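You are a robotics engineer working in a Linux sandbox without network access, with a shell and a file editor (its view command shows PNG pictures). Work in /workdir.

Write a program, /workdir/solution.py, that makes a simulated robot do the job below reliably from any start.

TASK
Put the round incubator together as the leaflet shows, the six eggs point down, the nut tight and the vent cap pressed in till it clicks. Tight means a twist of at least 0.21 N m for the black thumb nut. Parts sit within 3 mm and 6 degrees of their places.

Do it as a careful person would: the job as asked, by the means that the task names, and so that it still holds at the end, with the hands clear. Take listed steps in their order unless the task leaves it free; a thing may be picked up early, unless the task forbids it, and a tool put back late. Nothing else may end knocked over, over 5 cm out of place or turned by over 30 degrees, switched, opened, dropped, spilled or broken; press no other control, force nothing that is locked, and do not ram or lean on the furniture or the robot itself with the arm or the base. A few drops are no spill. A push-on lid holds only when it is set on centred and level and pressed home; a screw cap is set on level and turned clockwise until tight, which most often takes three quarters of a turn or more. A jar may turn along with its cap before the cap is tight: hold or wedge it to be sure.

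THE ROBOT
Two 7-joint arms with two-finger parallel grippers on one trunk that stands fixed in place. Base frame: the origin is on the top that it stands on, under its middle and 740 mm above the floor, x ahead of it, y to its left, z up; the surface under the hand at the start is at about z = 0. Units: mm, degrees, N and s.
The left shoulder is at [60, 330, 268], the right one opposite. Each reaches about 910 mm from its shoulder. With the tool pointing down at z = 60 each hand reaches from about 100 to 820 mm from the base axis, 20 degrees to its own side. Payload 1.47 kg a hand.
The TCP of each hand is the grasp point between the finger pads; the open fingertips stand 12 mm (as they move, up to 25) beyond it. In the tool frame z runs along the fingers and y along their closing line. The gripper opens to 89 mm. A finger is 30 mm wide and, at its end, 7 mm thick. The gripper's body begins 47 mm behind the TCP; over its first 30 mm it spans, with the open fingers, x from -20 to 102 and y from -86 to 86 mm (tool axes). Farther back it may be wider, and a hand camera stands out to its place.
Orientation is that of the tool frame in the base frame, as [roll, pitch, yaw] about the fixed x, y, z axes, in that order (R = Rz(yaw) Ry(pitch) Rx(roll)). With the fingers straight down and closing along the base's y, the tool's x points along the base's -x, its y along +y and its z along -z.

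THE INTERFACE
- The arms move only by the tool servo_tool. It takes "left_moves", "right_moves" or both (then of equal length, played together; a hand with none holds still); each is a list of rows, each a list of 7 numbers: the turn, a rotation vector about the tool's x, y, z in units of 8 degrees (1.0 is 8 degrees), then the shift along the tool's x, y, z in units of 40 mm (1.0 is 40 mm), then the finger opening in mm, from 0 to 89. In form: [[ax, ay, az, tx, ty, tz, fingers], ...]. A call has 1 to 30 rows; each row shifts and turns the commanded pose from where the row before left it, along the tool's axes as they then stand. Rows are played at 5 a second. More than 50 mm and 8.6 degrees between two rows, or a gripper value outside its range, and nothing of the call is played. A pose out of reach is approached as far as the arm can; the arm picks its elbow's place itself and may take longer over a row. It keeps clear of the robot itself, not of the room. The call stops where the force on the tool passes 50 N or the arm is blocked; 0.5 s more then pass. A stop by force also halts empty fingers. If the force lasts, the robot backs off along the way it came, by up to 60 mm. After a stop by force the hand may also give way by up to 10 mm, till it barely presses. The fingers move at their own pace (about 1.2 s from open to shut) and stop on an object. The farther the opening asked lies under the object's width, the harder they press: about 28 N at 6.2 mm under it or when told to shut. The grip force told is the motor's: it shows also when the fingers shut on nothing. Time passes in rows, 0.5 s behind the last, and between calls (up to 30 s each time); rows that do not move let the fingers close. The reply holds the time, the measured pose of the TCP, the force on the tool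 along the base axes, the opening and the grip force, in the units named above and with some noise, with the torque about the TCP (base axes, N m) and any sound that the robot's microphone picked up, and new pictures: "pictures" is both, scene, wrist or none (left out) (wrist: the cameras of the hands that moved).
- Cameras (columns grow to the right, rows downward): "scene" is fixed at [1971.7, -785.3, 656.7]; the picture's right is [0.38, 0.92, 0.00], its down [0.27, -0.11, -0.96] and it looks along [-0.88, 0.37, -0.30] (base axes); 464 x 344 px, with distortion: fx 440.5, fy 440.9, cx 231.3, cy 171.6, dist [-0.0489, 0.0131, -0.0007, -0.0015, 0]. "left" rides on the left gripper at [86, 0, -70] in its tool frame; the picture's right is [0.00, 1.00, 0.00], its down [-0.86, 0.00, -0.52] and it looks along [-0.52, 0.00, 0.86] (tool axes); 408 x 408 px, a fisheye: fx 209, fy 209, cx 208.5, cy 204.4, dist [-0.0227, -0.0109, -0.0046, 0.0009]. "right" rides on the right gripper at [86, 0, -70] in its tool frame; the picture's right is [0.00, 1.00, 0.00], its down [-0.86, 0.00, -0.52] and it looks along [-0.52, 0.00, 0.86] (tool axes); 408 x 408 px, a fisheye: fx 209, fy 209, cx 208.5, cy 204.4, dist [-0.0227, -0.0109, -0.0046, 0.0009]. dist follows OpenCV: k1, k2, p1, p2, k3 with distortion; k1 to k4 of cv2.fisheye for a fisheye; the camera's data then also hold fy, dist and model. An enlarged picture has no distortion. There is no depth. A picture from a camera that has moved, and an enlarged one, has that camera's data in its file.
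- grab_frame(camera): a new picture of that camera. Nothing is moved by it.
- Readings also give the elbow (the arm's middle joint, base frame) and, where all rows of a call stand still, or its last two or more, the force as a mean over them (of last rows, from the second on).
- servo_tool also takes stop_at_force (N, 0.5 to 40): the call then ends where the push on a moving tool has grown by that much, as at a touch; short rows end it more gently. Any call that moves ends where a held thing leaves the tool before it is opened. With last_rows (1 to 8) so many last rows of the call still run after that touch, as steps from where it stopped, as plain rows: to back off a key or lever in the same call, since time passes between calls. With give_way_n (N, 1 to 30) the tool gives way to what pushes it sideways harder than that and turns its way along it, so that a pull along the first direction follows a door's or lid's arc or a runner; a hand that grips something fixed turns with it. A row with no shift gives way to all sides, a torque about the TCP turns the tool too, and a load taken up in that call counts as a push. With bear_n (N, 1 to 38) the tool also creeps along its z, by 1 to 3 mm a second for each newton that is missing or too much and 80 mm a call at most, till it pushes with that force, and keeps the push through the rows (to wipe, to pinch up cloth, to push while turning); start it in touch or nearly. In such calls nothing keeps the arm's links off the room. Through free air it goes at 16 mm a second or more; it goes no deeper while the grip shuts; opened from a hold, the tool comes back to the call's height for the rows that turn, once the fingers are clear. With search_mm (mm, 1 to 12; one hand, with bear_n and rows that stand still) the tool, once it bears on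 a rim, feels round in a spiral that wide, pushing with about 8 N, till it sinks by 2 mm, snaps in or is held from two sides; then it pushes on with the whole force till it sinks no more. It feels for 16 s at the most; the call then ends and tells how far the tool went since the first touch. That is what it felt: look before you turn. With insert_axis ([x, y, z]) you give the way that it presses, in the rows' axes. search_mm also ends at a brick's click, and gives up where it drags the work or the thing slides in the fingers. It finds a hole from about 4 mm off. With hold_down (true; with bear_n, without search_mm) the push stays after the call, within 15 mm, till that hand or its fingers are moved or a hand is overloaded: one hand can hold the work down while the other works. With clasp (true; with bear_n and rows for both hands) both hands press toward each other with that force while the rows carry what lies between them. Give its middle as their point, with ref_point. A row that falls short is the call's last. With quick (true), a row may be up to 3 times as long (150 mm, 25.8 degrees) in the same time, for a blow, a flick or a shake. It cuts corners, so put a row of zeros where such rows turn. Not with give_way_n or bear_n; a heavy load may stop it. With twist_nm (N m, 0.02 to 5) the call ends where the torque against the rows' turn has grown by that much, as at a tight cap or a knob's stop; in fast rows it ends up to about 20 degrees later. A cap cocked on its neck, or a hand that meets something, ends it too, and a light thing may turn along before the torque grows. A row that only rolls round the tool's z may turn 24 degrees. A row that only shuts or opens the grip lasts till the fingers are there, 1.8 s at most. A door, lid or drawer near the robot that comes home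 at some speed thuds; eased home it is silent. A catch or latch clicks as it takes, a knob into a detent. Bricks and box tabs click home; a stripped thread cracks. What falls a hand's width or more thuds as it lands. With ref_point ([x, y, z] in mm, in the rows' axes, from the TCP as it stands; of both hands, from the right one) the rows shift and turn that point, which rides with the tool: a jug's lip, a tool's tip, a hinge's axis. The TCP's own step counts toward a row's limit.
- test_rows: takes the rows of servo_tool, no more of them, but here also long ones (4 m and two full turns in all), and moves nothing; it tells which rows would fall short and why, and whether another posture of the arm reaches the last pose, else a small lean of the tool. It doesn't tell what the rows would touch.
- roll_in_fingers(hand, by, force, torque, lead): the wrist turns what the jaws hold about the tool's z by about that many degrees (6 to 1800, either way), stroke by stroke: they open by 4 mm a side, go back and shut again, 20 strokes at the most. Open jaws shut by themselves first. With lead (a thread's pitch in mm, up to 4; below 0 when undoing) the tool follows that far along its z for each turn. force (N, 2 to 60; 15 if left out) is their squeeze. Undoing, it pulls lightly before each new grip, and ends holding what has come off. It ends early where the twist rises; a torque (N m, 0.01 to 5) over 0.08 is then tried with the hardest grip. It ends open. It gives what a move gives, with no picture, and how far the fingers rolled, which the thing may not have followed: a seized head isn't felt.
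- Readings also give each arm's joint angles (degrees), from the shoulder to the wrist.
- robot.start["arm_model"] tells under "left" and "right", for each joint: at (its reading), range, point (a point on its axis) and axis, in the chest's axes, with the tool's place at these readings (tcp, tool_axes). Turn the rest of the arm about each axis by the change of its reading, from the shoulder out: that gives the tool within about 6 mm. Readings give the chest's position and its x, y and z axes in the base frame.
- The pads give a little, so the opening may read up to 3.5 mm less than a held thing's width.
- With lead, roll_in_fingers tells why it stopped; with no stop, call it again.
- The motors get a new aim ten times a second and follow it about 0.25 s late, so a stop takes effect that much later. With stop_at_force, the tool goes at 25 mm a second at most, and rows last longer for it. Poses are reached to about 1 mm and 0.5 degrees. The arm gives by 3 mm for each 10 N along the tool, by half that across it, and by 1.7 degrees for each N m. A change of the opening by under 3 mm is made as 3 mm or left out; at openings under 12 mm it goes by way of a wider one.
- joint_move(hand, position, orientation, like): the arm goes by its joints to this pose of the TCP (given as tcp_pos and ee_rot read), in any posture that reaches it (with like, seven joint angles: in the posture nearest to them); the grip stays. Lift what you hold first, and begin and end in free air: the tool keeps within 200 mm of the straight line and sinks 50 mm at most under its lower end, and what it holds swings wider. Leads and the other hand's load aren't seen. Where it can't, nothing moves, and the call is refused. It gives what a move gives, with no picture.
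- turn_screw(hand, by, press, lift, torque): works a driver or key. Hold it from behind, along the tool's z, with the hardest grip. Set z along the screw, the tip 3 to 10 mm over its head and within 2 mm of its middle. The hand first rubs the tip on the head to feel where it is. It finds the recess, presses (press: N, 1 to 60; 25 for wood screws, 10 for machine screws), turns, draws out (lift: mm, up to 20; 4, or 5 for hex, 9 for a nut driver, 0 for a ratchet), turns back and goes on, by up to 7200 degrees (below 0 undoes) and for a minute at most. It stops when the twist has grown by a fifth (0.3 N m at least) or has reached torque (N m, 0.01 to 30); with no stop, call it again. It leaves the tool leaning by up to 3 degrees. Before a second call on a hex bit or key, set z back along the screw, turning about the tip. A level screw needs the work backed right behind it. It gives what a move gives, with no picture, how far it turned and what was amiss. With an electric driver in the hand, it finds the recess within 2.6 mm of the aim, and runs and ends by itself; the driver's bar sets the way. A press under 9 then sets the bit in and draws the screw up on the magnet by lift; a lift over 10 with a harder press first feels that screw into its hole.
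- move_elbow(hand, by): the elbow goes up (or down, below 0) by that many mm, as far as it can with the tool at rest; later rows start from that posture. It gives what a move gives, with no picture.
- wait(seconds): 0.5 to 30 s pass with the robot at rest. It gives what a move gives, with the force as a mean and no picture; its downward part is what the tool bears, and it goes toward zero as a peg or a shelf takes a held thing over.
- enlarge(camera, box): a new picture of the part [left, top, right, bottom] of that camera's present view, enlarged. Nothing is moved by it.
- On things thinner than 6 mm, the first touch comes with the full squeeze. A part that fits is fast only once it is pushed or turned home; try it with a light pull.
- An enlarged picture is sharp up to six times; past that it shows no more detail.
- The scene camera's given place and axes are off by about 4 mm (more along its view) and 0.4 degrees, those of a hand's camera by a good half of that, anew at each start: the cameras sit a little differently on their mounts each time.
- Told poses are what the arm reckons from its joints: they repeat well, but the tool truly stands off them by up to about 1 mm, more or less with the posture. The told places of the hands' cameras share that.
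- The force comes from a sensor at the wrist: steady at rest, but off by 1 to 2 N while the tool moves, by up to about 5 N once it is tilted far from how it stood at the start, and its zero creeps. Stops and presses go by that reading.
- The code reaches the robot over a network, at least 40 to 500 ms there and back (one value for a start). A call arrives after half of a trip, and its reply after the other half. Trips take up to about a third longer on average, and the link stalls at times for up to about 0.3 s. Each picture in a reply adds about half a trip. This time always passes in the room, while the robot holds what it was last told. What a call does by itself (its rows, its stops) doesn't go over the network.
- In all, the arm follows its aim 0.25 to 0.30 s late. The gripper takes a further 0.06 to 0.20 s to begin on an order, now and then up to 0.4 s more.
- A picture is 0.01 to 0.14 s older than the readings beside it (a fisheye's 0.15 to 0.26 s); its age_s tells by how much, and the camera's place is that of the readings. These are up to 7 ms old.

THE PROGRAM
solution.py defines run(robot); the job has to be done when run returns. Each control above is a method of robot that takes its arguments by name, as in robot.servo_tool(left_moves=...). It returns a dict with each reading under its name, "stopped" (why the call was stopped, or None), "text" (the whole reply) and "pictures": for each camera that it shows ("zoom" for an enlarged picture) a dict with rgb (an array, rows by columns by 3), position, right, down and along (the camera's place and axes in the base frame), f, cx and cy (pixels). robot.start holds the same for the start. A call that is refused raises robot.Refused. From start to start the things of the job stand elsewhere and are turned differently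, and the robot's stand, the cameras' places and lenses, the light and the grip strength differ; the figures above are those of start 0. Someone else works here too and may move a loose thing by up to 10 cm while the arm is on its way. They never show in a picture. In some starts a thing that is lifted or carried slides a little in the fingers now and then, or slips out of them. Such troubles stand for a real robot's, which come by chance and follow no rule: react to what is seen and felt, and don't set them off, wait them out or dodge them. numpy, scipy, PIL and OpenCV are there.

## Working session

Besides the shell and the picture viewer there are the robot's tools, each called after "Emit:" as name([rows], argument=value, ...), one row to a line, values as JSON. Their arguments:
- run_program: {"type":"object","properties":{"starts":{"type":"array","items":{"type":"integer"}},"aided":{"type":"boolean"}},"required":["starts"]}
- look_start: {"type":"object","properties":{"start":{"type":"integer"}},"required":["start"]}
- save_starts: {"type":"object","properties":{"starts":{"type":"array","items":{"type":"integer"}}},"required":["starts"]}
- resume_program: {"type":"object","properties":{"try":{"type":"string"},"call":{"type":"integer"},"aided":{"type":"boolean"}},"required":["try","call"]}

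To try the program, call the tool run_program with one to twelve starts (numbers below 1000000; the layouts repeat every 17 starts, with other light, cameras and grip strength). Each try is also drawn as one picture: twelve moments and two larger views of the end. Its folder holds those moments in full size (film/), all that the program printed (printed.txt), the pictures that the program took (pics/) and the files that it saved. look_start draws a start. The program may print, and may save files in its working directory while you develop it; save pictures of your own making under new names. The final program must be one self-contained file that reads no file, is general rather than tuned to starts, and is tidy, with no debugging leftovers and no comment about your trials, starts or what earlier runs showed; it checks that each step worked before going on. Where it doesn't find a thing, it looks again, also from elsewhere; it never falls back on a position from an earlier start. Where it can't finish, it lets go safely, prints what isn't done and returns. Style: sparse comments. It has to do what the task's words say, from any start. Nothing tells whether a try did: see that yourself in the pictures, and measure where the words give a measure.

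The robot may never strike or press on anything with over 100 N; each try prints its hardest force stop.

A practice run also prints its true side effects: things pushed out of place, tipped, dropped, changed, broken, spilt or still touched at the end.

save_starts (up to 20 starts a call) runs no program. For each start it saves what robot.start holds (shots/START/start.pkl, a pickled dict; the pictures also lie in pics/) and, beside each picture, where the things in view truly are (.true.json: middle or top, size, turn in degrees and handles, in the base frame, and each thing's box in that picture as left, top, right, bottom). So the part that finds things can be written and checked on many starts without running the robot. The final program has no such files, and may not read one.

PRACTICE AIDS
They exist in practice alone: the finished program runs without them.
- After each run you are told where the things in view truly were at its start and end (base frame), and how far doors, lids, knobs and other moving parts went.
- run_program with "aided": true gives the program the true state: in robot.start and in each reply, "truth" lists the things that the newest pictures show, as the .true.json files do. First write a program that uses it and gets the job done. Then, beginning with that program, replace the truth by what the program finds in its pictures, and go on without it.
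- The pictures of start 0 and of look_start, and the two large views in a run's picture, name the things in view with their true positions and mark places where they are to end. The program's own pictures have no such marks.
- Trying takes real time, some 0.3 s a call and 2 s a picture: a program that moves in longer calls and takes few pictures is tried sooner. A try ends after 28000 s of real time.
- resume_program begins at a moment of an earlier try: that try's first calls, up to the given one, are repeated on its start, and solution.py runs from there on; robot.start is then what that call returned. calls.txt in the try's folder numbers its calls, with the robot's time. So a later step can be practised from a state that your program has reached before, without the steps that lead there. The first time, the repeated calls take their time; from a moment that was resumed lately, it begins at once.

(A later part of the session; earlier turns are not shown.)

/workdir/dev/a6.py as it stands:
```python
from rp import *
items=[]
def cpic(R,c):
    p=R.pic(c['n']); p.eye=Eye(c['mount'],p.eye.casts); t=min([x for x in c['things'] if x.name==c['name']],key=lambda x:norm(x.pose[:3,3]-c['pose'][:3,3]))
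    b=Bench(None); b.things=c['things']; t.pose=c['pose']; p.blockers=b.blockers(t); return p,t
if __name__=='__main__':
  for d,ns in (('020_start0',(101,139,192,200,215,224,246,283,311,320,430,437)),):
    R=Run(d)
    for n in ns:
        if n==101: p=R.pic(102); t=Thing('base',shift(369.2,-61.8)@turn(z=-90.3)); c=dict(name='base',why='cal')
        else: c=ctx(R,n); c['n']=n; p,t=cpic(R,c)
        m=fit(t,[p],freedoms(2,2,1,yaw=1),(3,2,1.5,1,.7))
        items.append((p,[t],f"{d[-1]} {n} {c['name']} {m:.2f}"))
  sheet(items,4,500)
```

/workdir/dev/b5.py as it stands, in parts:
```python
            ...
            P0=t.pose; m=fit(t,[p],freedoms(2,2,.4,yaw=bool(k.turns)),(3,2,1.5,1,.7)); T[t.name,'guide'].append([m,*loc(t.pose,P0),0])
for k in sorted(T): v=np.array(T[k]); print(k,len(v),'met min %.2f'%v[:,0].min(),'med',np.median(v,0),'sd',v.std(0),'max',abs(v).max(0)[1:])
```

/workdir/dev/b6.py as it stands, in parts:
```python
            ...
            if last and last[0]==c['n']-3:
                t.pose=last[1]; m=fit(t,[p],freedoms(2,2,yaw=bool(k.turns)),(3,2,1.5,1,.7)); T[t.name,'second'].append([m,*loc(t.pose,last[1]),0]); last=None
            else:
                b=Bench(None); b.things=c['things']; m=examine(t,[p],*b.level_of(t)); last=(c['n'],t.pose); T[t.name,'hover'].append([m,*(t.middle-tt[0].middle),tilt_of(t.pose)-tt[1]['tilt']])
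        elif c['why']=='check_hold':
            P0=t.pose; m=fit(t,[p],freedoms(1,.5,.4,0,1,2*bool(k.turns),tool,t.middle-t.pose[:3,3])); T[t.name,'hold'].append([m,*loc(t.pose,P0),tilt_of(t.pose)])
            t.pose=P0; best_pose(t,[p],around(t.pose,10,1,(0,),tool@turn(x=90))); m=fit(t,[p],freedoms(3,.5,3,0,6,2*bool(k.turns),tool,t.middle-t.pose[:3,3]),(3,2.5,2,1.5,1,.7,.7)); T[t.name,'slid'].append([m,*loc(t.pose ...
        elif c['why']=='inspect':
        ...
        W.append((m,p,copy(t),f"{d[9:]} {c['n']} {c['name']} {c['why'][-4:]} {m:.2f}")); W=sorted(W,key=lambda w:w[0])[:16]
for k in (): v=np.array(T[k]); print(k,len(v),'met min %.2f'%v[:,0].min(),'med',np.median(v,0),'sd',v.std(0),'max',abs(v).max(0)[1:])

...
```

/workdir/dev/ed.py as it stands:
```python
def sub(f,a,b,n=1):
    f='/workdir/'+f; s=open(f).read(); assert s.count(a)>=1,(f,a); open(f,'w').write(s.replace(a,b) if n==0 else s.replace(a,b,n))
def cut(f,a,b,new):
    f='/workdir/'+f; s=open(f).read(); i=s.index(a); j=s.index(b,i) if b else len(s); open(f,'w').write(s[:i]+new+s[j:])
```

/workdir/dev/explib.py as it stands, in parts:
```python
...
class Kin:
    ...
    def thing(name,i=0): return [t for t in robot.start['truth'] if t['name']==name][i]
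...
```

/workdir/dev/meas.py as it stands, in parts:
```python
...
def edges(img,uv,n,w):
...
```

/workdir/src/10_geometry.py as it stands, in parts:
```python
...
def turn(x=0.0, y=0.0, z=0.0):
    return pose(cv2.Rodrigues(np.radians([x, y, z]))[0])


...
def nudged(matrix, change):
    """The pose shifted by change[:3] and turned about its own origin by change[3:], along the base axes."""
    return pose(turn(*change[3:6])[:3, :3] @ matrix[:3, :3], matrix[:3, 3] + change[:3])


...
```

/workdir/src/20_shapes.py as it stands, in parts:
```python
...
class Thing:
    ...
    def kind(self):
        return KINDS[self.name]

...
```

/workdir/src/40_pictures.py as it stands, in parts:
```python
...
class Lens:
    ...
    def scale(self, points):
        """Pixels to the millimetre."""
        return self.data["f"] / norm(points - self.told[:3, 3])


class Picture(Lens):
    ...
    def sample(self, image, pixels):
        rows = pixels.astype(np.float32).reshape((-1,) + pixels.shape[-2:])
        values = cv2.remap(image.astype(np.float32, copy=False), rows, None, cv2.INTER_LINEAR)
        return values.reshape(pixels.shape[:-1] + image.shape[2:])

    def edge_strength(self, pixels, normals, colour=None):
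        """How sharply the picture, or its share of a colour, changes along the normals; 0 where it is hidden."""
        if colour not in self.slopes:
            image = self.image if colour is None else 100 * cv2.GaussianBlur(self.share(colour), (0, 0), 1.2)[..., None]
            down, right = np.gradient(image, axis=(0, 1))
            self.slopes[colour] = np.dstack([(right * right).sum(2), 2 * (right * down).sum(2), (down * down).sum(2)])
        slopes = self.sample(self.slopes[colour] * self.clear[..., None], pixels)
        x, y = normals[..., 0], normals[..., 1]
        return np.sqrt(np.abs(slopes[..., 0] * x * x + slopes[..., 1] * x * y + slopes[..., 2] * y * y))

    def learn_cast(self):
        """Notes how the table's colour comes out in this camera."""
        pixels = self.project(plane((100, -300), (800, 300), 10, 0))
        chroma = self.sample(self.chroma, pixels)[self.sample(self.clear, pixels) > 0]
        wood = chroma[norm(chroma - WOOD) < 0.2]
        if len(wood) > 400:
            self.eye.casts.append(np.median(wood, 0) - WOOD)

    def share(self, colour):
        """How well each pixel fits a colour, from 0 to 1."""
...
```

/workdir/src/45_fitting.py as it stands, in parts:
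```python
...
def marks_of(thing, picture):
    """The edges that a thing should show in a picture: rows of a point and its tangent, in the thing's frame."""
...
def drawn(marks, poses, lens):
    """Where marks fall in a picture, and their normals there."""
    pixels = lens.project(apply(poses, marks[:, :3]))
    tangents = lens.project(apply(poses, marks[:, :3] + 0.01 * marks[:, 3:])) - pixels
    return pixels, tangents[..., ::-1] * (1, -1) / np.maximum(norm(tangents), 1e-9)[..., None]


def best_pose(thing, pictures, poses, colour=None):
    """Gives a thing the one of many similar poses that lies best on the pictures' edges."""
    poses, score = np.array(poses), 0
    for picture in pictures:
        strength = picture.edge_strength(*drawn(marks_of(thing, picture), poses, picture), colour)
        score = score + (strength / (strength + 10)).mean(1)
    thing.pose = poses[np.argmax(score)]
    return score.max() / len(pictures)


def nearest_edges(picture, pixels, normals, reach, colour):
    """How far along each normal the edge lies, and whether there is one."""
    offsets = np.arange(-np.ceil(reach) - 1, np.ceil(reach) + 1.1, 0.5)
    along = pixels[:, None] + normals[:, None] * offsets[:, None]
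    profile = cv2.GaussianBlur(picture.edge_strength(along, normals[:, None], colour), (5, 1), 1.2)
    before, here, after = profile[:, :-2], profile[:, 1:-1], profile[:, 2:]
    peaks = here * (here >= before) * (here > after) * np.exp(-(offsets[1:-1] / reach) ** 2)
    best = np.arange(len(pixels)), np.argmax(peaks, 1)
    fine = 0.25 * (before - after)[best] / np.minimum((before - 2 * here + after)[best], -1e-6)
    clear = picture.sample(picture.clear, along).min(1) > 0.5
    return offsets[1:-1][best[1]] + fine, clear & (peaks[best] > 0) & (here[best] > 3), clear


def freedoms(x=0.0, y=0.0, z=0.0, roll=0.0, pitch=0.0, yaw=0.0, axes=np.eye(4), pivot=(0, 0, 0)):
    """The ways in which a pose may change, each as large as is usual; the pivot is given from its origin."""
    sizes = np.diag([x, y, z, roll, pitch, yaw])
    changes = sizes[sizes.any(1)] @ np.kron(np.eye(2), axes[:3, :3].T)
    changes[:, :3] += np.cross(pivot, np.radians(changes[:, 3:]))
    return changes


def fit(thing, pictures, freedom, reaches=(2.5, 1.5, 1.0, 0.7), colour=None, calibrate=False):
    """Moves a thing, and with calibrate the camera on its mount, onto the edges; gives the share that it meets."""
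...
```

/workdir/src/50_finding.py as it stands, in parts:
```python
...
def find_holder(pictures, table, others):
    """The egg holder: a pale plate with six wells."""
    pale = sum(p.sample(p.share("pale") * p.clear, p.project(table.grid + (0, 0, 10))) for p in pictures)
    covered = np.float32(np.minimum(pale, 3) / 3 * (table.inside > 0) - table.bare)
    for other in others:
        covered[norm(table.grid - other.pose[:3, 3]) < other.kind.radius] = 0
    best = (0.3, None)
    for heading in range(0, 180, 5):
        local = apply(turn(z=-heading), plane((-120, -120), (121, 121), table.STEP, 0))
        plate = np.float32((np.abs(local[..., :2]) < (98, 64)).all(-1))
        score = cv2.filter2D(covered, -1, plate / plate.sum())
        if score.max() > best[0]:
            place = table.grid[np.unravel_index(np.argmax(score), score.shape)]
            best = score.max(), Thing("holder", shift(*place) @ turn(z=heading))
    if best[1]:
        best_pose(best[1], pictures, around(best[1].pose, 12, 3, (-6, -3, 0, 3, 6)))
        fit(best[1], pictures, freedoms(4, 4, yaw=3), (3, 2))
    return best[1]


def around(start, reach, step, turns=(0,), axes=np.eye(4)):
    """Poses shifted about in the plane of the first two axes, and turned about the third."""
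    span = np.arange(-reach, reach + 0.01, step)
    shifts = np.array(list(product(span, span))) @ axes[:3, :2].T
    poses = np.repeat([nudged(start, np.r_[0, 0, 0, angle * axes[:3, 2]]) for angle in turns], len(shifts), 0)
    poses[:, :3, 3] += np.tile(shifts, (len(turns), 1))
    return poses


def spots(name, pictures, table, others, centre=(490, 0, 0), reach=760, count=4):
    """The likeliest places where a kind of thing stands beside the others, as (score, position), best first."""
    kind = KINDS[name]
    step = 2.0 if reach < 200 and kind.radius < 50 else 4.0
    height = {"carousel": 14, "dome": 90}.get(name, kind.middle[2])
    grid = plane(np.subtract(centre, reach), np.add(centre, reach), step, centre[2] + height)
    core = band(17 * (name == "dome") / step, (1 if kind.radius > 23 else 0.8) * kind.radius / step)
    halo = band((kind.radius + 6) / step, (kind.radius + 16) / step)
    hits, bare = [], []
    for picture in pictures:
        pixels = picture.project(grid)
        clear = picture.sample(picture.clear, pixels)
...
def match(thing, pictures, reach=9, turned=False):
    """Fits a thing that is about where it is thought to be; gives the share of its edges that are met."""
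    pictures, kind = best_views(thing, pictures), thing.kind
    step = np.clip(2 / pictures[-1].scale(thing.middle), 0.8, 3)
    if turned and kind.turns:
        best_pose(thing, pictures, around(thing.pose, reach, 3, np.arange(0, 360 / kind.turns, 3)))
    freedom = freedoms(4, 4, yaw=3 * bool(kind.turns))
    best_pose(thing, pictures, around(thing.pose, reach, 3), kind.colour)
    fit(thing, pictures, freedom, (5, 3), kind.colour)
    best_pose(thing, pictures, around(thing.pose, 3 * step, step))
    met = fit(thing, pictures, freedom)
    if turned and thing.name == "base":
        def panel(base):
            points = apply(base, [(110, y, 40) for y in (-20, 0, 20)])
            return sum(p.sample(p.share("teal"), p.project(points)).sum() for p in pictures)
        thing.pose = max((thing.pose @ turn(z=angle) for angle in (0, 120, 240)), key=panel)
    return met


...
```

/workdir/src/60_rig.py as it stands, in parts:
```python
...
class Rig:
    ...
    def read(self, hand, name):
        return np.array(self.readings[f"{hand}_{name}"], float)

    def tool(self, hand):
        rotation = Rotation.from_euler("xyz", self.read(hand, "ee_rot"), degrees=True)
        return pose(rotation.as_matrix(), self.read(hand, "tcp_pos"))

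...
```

View /tmp/a.png

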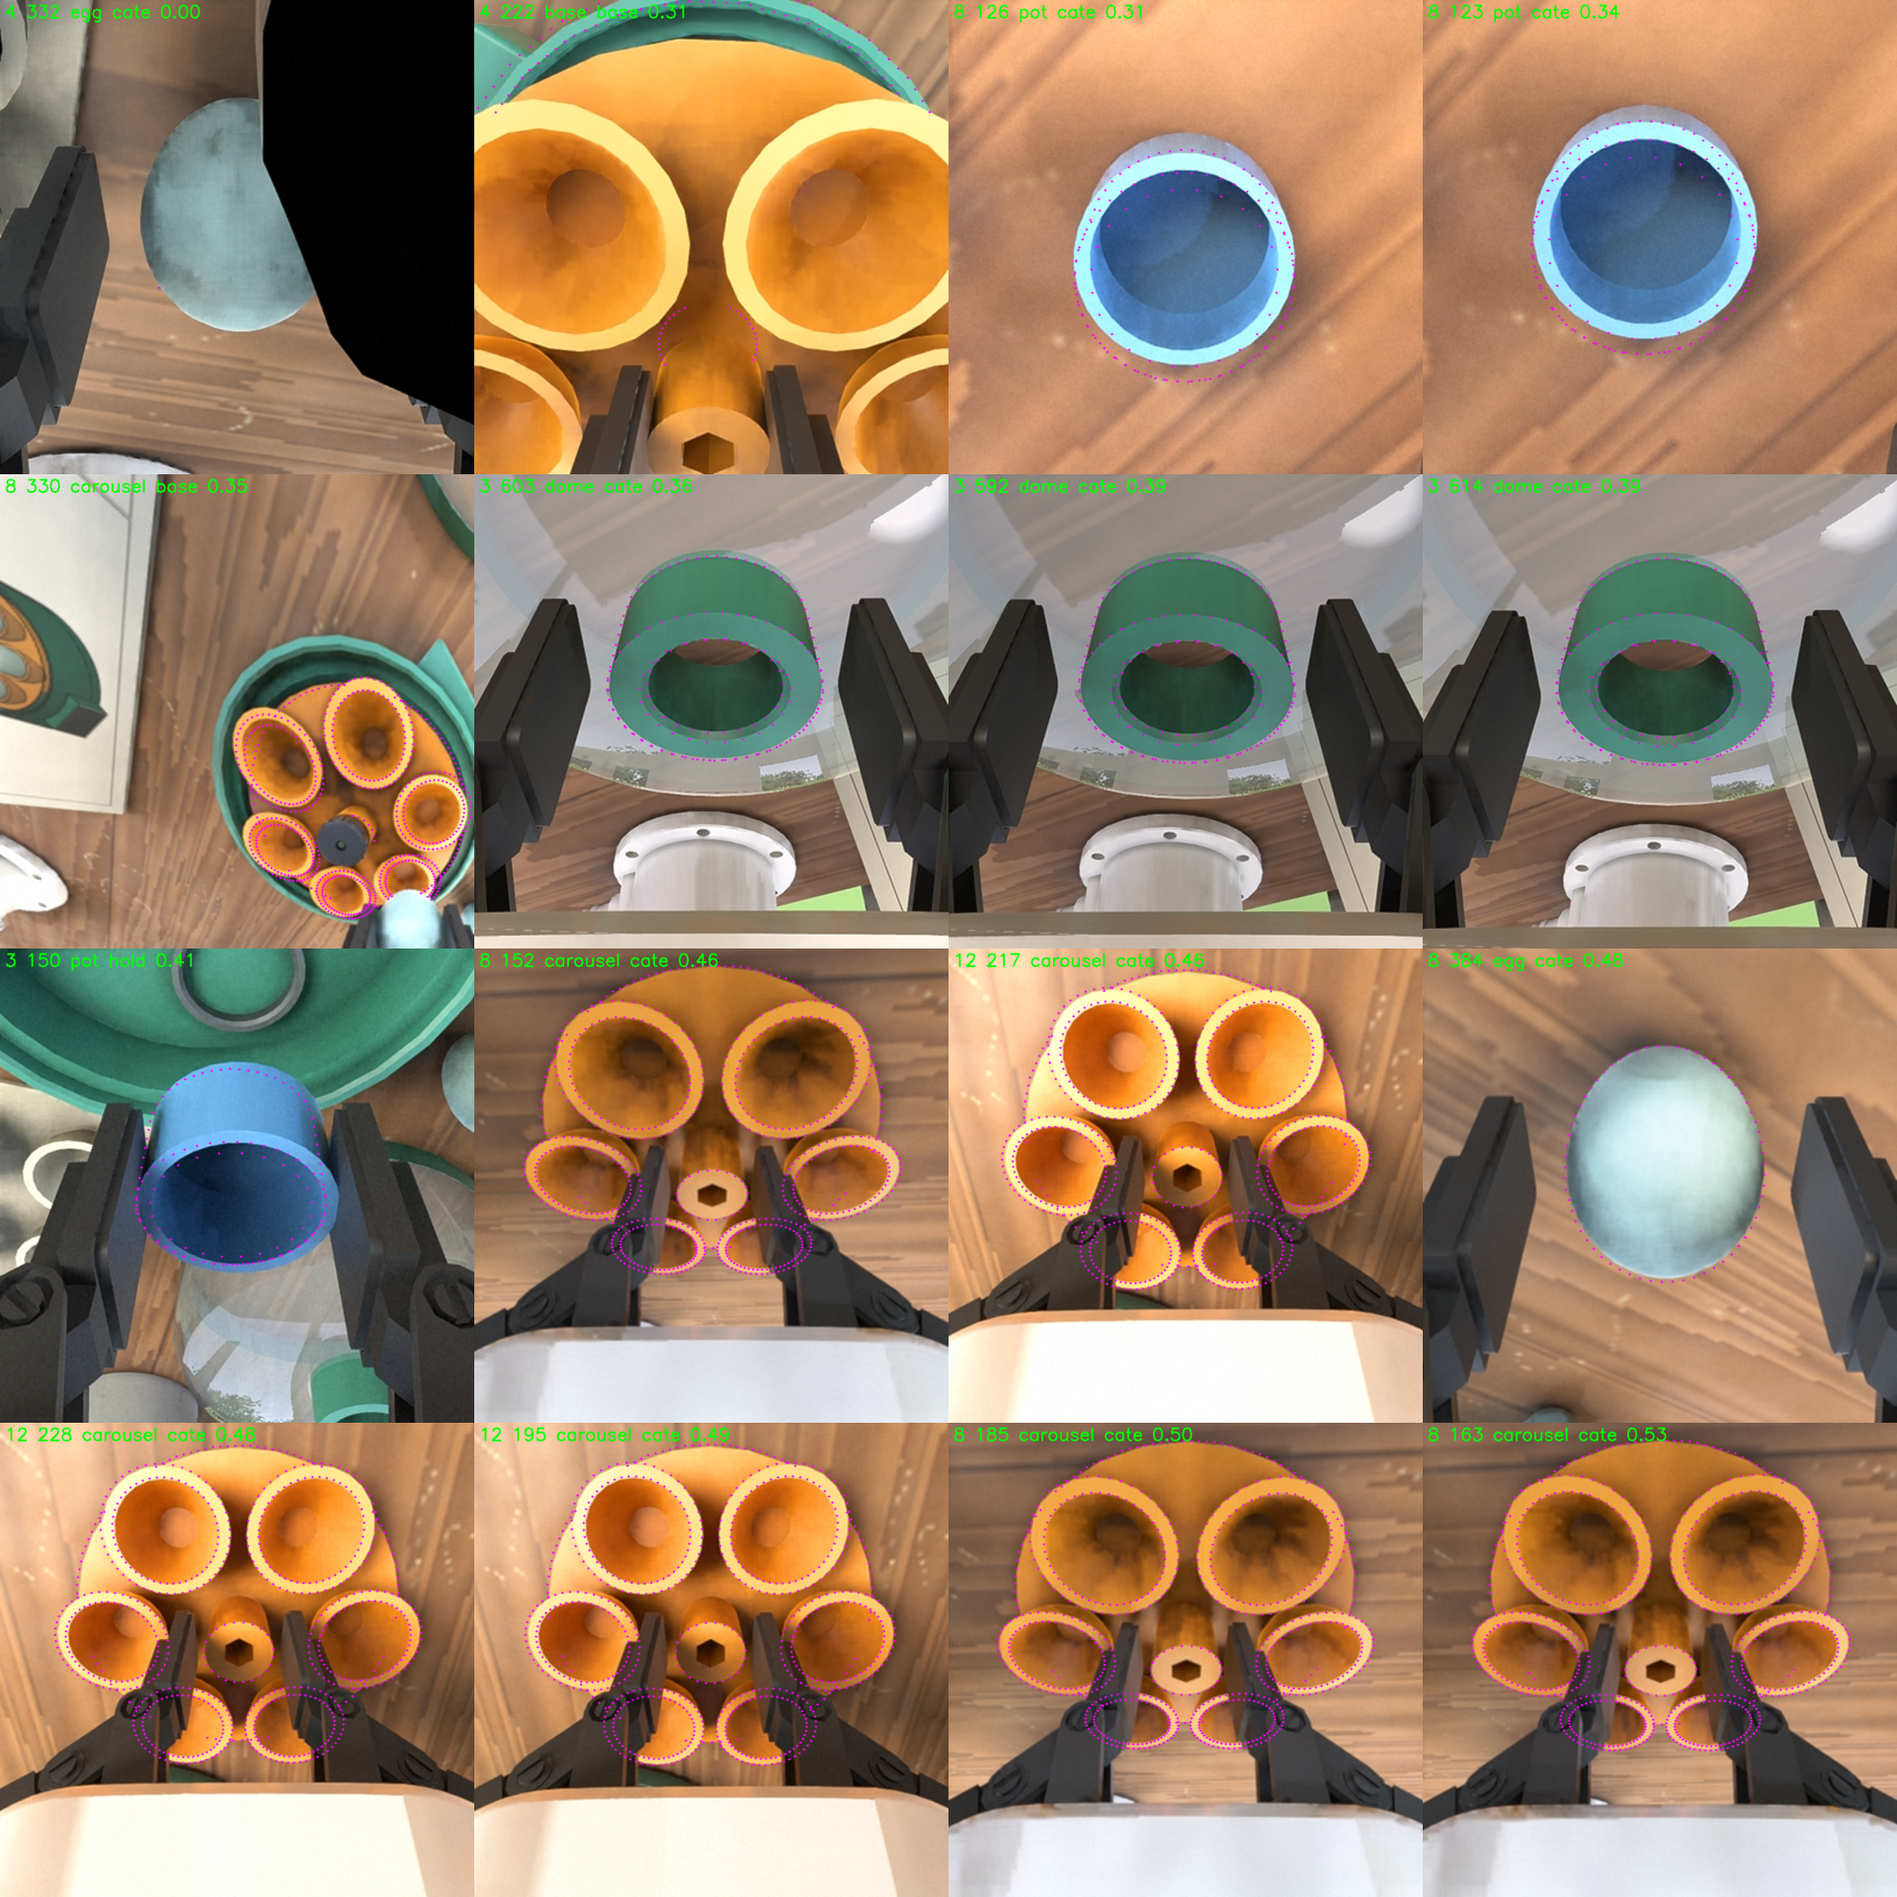

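```bash
cd /workdir/dev; python - <<'EOF'
from ed import *
cut('src/40_pictures.py','    def edge_strength','    def learn_cast','''    def edge_strength(self, pixels, normals, colour=None, spread=1):
        """How sharply the picture, or its share of a colour, changes along the normals; 0 where it is hidden."""
        if (colour, spread) not in self.slopes:
            image = self.image if colour is None else 100 * cv2.GaussianBlur(self.share(colour), (0, 0), 1.2)[..., None]
            down, right = np.gradient(image, axis=(0, 1))
            slopes = np.dstack([(right * right).sum(2), 2 * (right * down).sum(2), (down * down).sum(2)])
            self.slopes[colour, spread] = cv2.blur(slopes, (spread, spread))
        slopes = self.sample(self.slopes[colour, spread] * self.clear[..., None], pixels)
        x, y = normals[..., 0], normals[..., 1]
        return np.sqrt(np.abs(slopes[..., 0] * x * x + slopes[..., 1] * x * y + slopes[..., 2] * y * y))

''')
cut('src/45_fitting.py','def best_pose','def nearest_edges','''def around(start, reach, step, turns=(0,), axes=np.eye(4)):
    """Poses shifted about in the plane of the first two axes, and turned about the third."""
    span = step * np.arange(-(reach // step), reach // step + 1)
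    shifts = np.array(list(product(span, span))) @ axes[:3, :2].T
    poses = np.repeat([nudged(start, np.r_[0, 0, 0, angle * axes[:3, 2]]) for angle in turns], len(shifts), 0)
    poses[:, :3, 3] += np.tile(shifts, (len(turns), 1))
    return poses


def search(thing, pictures, reach, step, turns=(0,), axes=np.eye(4), colour=None):
    """Gives a thing the pose around its present one that lies best on the pictures' edges."""
    poses, score = around(thing.pose, reach, step, turns, axes), 0
    for picture in pictures:
        spread = 1 + 2 * int(step * picture.scale(thing.middle) / 2)
        strength = picture.edge_strength(*drawn(marks_of(thing, picture), poses, picture), colour, spread)
        score = score + (strength / (strength + 10)).mean(1)
    thing.pose = poses[np.argmax(score)]


''')
cut('src/50_finding.py','def around','def spots','')
F='src/50_finding.py'
sub(F,'best_pose(best[1], pictures, around(best[1].pose, 12, 3, (-6, -3, 0, 3, 6)))','search(best[1], pictures, 12, 3, (-6, -3, 0, 3, 6))')
cut(F,'    step = np.clip(2 / pictures','    if turned and thing.name == "base"','''    if turned and kind.turns:
        search(thing, pictures, reach, 3, np.arange(-180 / kind.turns, 180 / kind.turns, 3))
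    yaw = 3 * bool(kind.turns)
    search(thing, pictures, reach, 3, colour=kind.colour)
    fit(thing, pictures, freedoms(4, 4, yaw=yaw), (5, 3), kind.colour)
    search(thing, pictures, 6.5, np.clip(2 / pictures[-1].scale(thing.middle), 0.8, 3))
    met = fit(thing, pictures, freedoms(4, 4, 0.5, yaw=yaw))
''')
s=open('b6.py').read()
s=s.replace("best_pose(t,[p],around(t.pose,10,1,(0,),tool@turn(x=90)))","search(t,[p],10,1,axes=tool@turn(x=90))").replace("freedoms(2,2,yaw=bool(k.turns))","freedoms(2,2,.6,yaw=bool(k.turns))").replace("for k in ():","for k in sorted(T):")
s=s.replace("T[t.name,'hover'].append([m,*(t.middle-tt[0].middle)","T[t.name,'hover'].append([m,*(t.middle-tt[0].middle)")
open('b6.py','w').write(s)
EOF
grep -n "best_pose" ../src/*.py; python b6.py
```

```text
../src/90_job.py:160:        best_pose(slid, [picture], around(thing.pose, 10, 1, (0,), tool @ turn(x=90)))
('base', 'guide') 20 met min 0.31 med [ 0.76 -0.15  0.   -0.01  0.  ] sd [0.15 0.39 0.66 0.2  0.  ] max [1.16 1.74 0.53 0.  ]
('carousel', 'guide') 48 met min 0.35 med [ 0.87 -0.04 -0.08  0.55  0.  ] sd [0.1  0.89 0.62 0.23 0.  ] max [2.56 1.88 0.94 0.  ]
('carousel', 'hold') 6 met min 0.84 med [ 0.91 -0.16  0.05  0.34  0.22] sd [0.03 0.32 0.45 0.74 0.25] max [0.82 0.86 1.61 0.84]
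('carousel', 'hover') 28 met min 0.87 med [ 0.9  -0.45  0.41 -0.65  0.  ] sd [0.02 1.4  0.85 0.4  0.  ] max [2.51 2.19 1.53 0.  ]
('carousel', 'inspect') 4 met min 0.67 med [ 0.84  0.37 -0.17  0.56  0.25] sd [0.1  0.35 0.19 0.23 0.14] max [0.68 0.35 0.91 0.49]
('carousel', 'second') 26 met min 0.86 med [ 0.9  -0.    0.04  0.02  0.  ] sd [0.03 0.19 0.23 0.27 0.  ] max [0.5  0.69 0.58 0.  ]
('carousel', 'slid') 6 met min 0.84 med [ 0.91 -0.16  0.05  0.35  0.22] sd [0.03 0.32 0.45 0.75 0.25] max [0.83 0.86 1.64 0.83]
('dome', 'hold') 12 met min 0.86 med [ 0.88 -0.53 -0.14 -0.04  0.29] sd [0.01 0.51 0.58 0.64 0.15] max [1.18 1.13 1.22 0.64]
('dome', 'hover') 9 met min 0.89 med [ 0.91 -0.27  0.42 -0.97  0.  ] sd [0.02 0.46 0.82 0.38 0.  ] max [1.37 1.35 1.74 0.  ]
('dome', 'second') 9 met min 0.86 med [ 0.88  0.   -0.11 -0.    0.  ] sd [0.01 0.34 0.14 0.21 0.  ] max [0.57 0.25 0.41 0.  ]
('dome', 'slid') 12 met min 0.88 med [ 0.89 -0.6  -0.14 -0.03  0.33] sd [0.01 0.6  0.58 0.75 0.15] max [1.28 1.13 1.41 0.59]
('egg', 'hold') 23 met min 0.66 med [ 0.85 -0.41  0.32  0.52  1.  ] sd [0.07 0.6  0.55 0.23 1.75] max [1.59 1.12 0.76 6.95]
('egg', 'hover') 34 met min 0.85 med [ 0.94  0.03  0.24 -0.34  0.  ] sd [0.02 0.81 0.69 0.25 0.95] max [2.01 1.63 0.92 5.41]
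('egg', 'inspect') 23 met min 0.83 med [ 0.94 -0.34 -0.07  0.44  1.87] sd [0.03 0.46 0.5  0.27 0.75] max [1.43 1.16 1.23 3.71]
('egg', 'second') 27 met min 0.00 med [ 0.94 -0.13  0.12  0.22  0.  ] sd [0.19 0.33 0.32 0.26 0.  ] max [0.86 0.88 0.64 0.  ]
('egg', 'slid') 23 met min 0.74 med [ 0.9  -0.96  0.34  1.25  0.48] sd [0.05 0.55 0.54 0.4  1.08] max [2.1  1.1  2.08 3.61]
('nut', 'hold') 9 met min 0.82 med [ 0.9  -0.11 -0.04  0.01  0.43] sd [0.04 0.66 0.56 0.49 0.27] max [1.64 1.31 0.83 0.97]
('nut', 'hover') 5 met min 0.73 med [ 0.8   0.63 -0.43 -0.29  0.  ] sd [0.06 0.61 0.25 0.12 0.  ] max [1.47 0.52 0.33 0.  ]
('nut', 'inspect') 4 met min 0.73 med [ 0.84 -0.17  0.11  0.6   0.56] sd [0.05 0.38 0.44 0.29 0.23] max [0.87 0.53 1.   0.82]
('nut', 'second') 5 met min 0.77 med [ 0.84 -0.26 -0.02  0.21  0.  ] sd [0.05 0.27 0.26 0.14 0.  ] max [0.74 0.47 0.35 0.  ]
('nut', 'slid') 9 met min 0.81 med [ 0.95 -0.02 -0.02  0.06  0.35] sd [0.05 1.02 0.55 0.96 0.26] max [2.41 1.3  1.37 1.07]
('pot', 'hold') 19 met min 0.30 med [ 0.95 -1.15 -0.06  0.41  0.41] sd [0.17 0.57 0.66 0.32 0.53] max [1.8  1.45 0.98 2.53]
('pot', 'hover') 25 met min 0.94 med [ 0.97  0.41 -0.24 -0.66  0.  ] sd [0.01 0.85 0.78 0.42 0.  ] max [2.01 2.34 1.72 0.  ]
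('pot', 'inspect') 15 met min 0.95 med [ 0.97 -0.36 -0.08  0.38  0.24] sd [0.01 0.42 0.47 0.32 0.08] max [1.03 0.87 0.91 0.38]
('pot', 'second') 20 met min 0.92 med [ 0.95 -0.11  0.03  0.21  0.  ] sd [0.01 0.52 0.46 0.27 0.  ] max [1.45 1.25 0.66 0.  ]
('pot', 'slid') 19 met min 0.47 med [ 0.93 -1.55 -0.06  0.81  0.77] sd [0.18 2.67 0.57 2.19 0.66] max [9.39 1.24 6.36 2.38]
```

```bash
cd /workdir/runs; awk '$2>="#140" && $2<="#162" && length($2)==4' 020_start3/log.txt | cut -c1-170; grep -h ' hold ' 020_start{2,3,4,8,12}/log.txt | awk '$4<0.5' | cut -c1-170 | head -20
```

```text
 222.2 #144   examine pot 0.97 [681.3 180.1   0. ] tilt 0.0 yaw 15.0 moved [1.26 0.06 0.  ]
 226.8 #147   examine pot 0.74 [682.  179.9   0. ] tilt 0.0 yaw 15.0 moved [ 0.76 -0.13  0.  ]
 229.6 #148   take True 42.0 16.2
 233.7 #149       truth water pot [384.0, 19.0, 126.0] tilt 0 yaw -46.0
 233.7 #150   hold 0.91 [-0.08  1.39  0.18 -0.    0.    0.  ] 0.67 [-2.75  1.21  4.4  -0.    1.89  0.  ] width 42.0
 233.7 #151   base 0.8 [431.3  44.2   0. ] tilt 0.0 yaw 90.1
 240.0 #153       truth water pot [383.0, 19.0, 39.0] tilt 0 yaw -46.0
 245.4 #157     servo_tool {'stop_at_force': 5} stopped: stopped in row 7 (left hand): touch heard: None
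 245.4 #157       truth water pot [384.0, 19.0, 27.0] tilt 0 yaw -46.0
 245.4 #157   lower -0.3 [0.71 0.22] [0.9 0.5 0.7]
 248.0 #160   inspect 0.93 [-0.56  0.32 -0.26] tilt 0.1
 248.0 #160 PLAN carousel left [651.4   7.8   0. ] tilt 0.0 yaw 3.5 lean 12 heading -26 -> [431.3  44.2  42. ] tilt 0.0 yaw 0.1 final
 280.2 #182   hold 0.32 [ 0.32 -0.24  0.46 -0.    0.   -0.04] 0.8 [-0.18 -0.15  2.09 -0.    0.08 -0.03] width 29.7
 766.5 #410   hold 0.47 [ 0.32 -0.58  0.02 -0.   -0.   -0.  ] 0.93 [-1.13 -0.86  1.98 -0.    1.33 -0.  ] width 41.6
 709.2 #395   hold 0.47 [ 0.14  0.56  0.05 -0.    0.   -0.  ] 0.96 [-1.11  0.56  1.8  -0.    1.29 -0.  ] width 41.5
 678.0 #329   hold 0.48 [ 0.38  0.04  0.02 -0.    0.   -0.  ] 0.91 [-1.15 -0.09  2.03  0.    1.85  0.  ] width 41.6
 723.6 #358   hold 0.47 [ 0.19 -0.32  0.02  0.   -0.    0.  ] 0.96 [-1.53 -0.35  2.36  0.    2.85  0.  ] width 40.9
 877.0 #443   hold 0.44 [ 0.45  0.02  0.04 -0.    0.   -0.  ] 0.96 [-1.42  0.48  2.32 -0.    3.16  0.  ] width 40.3
1137.8 #596   hold 0.33 [ 0.94  0.29  0.08 -0.    0.    0.  ] 0.87 [-0.47  0.62  1.86 -0.    0.16  0.  ] width 46.8
1169.3 #616   hold 0.43 [-0.24  0.86  0.19 -0.    0.   -0.  ] 0.86 [-1.05  0.93  1.23 -0.    0.18 -0.  ] width 46.8
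```

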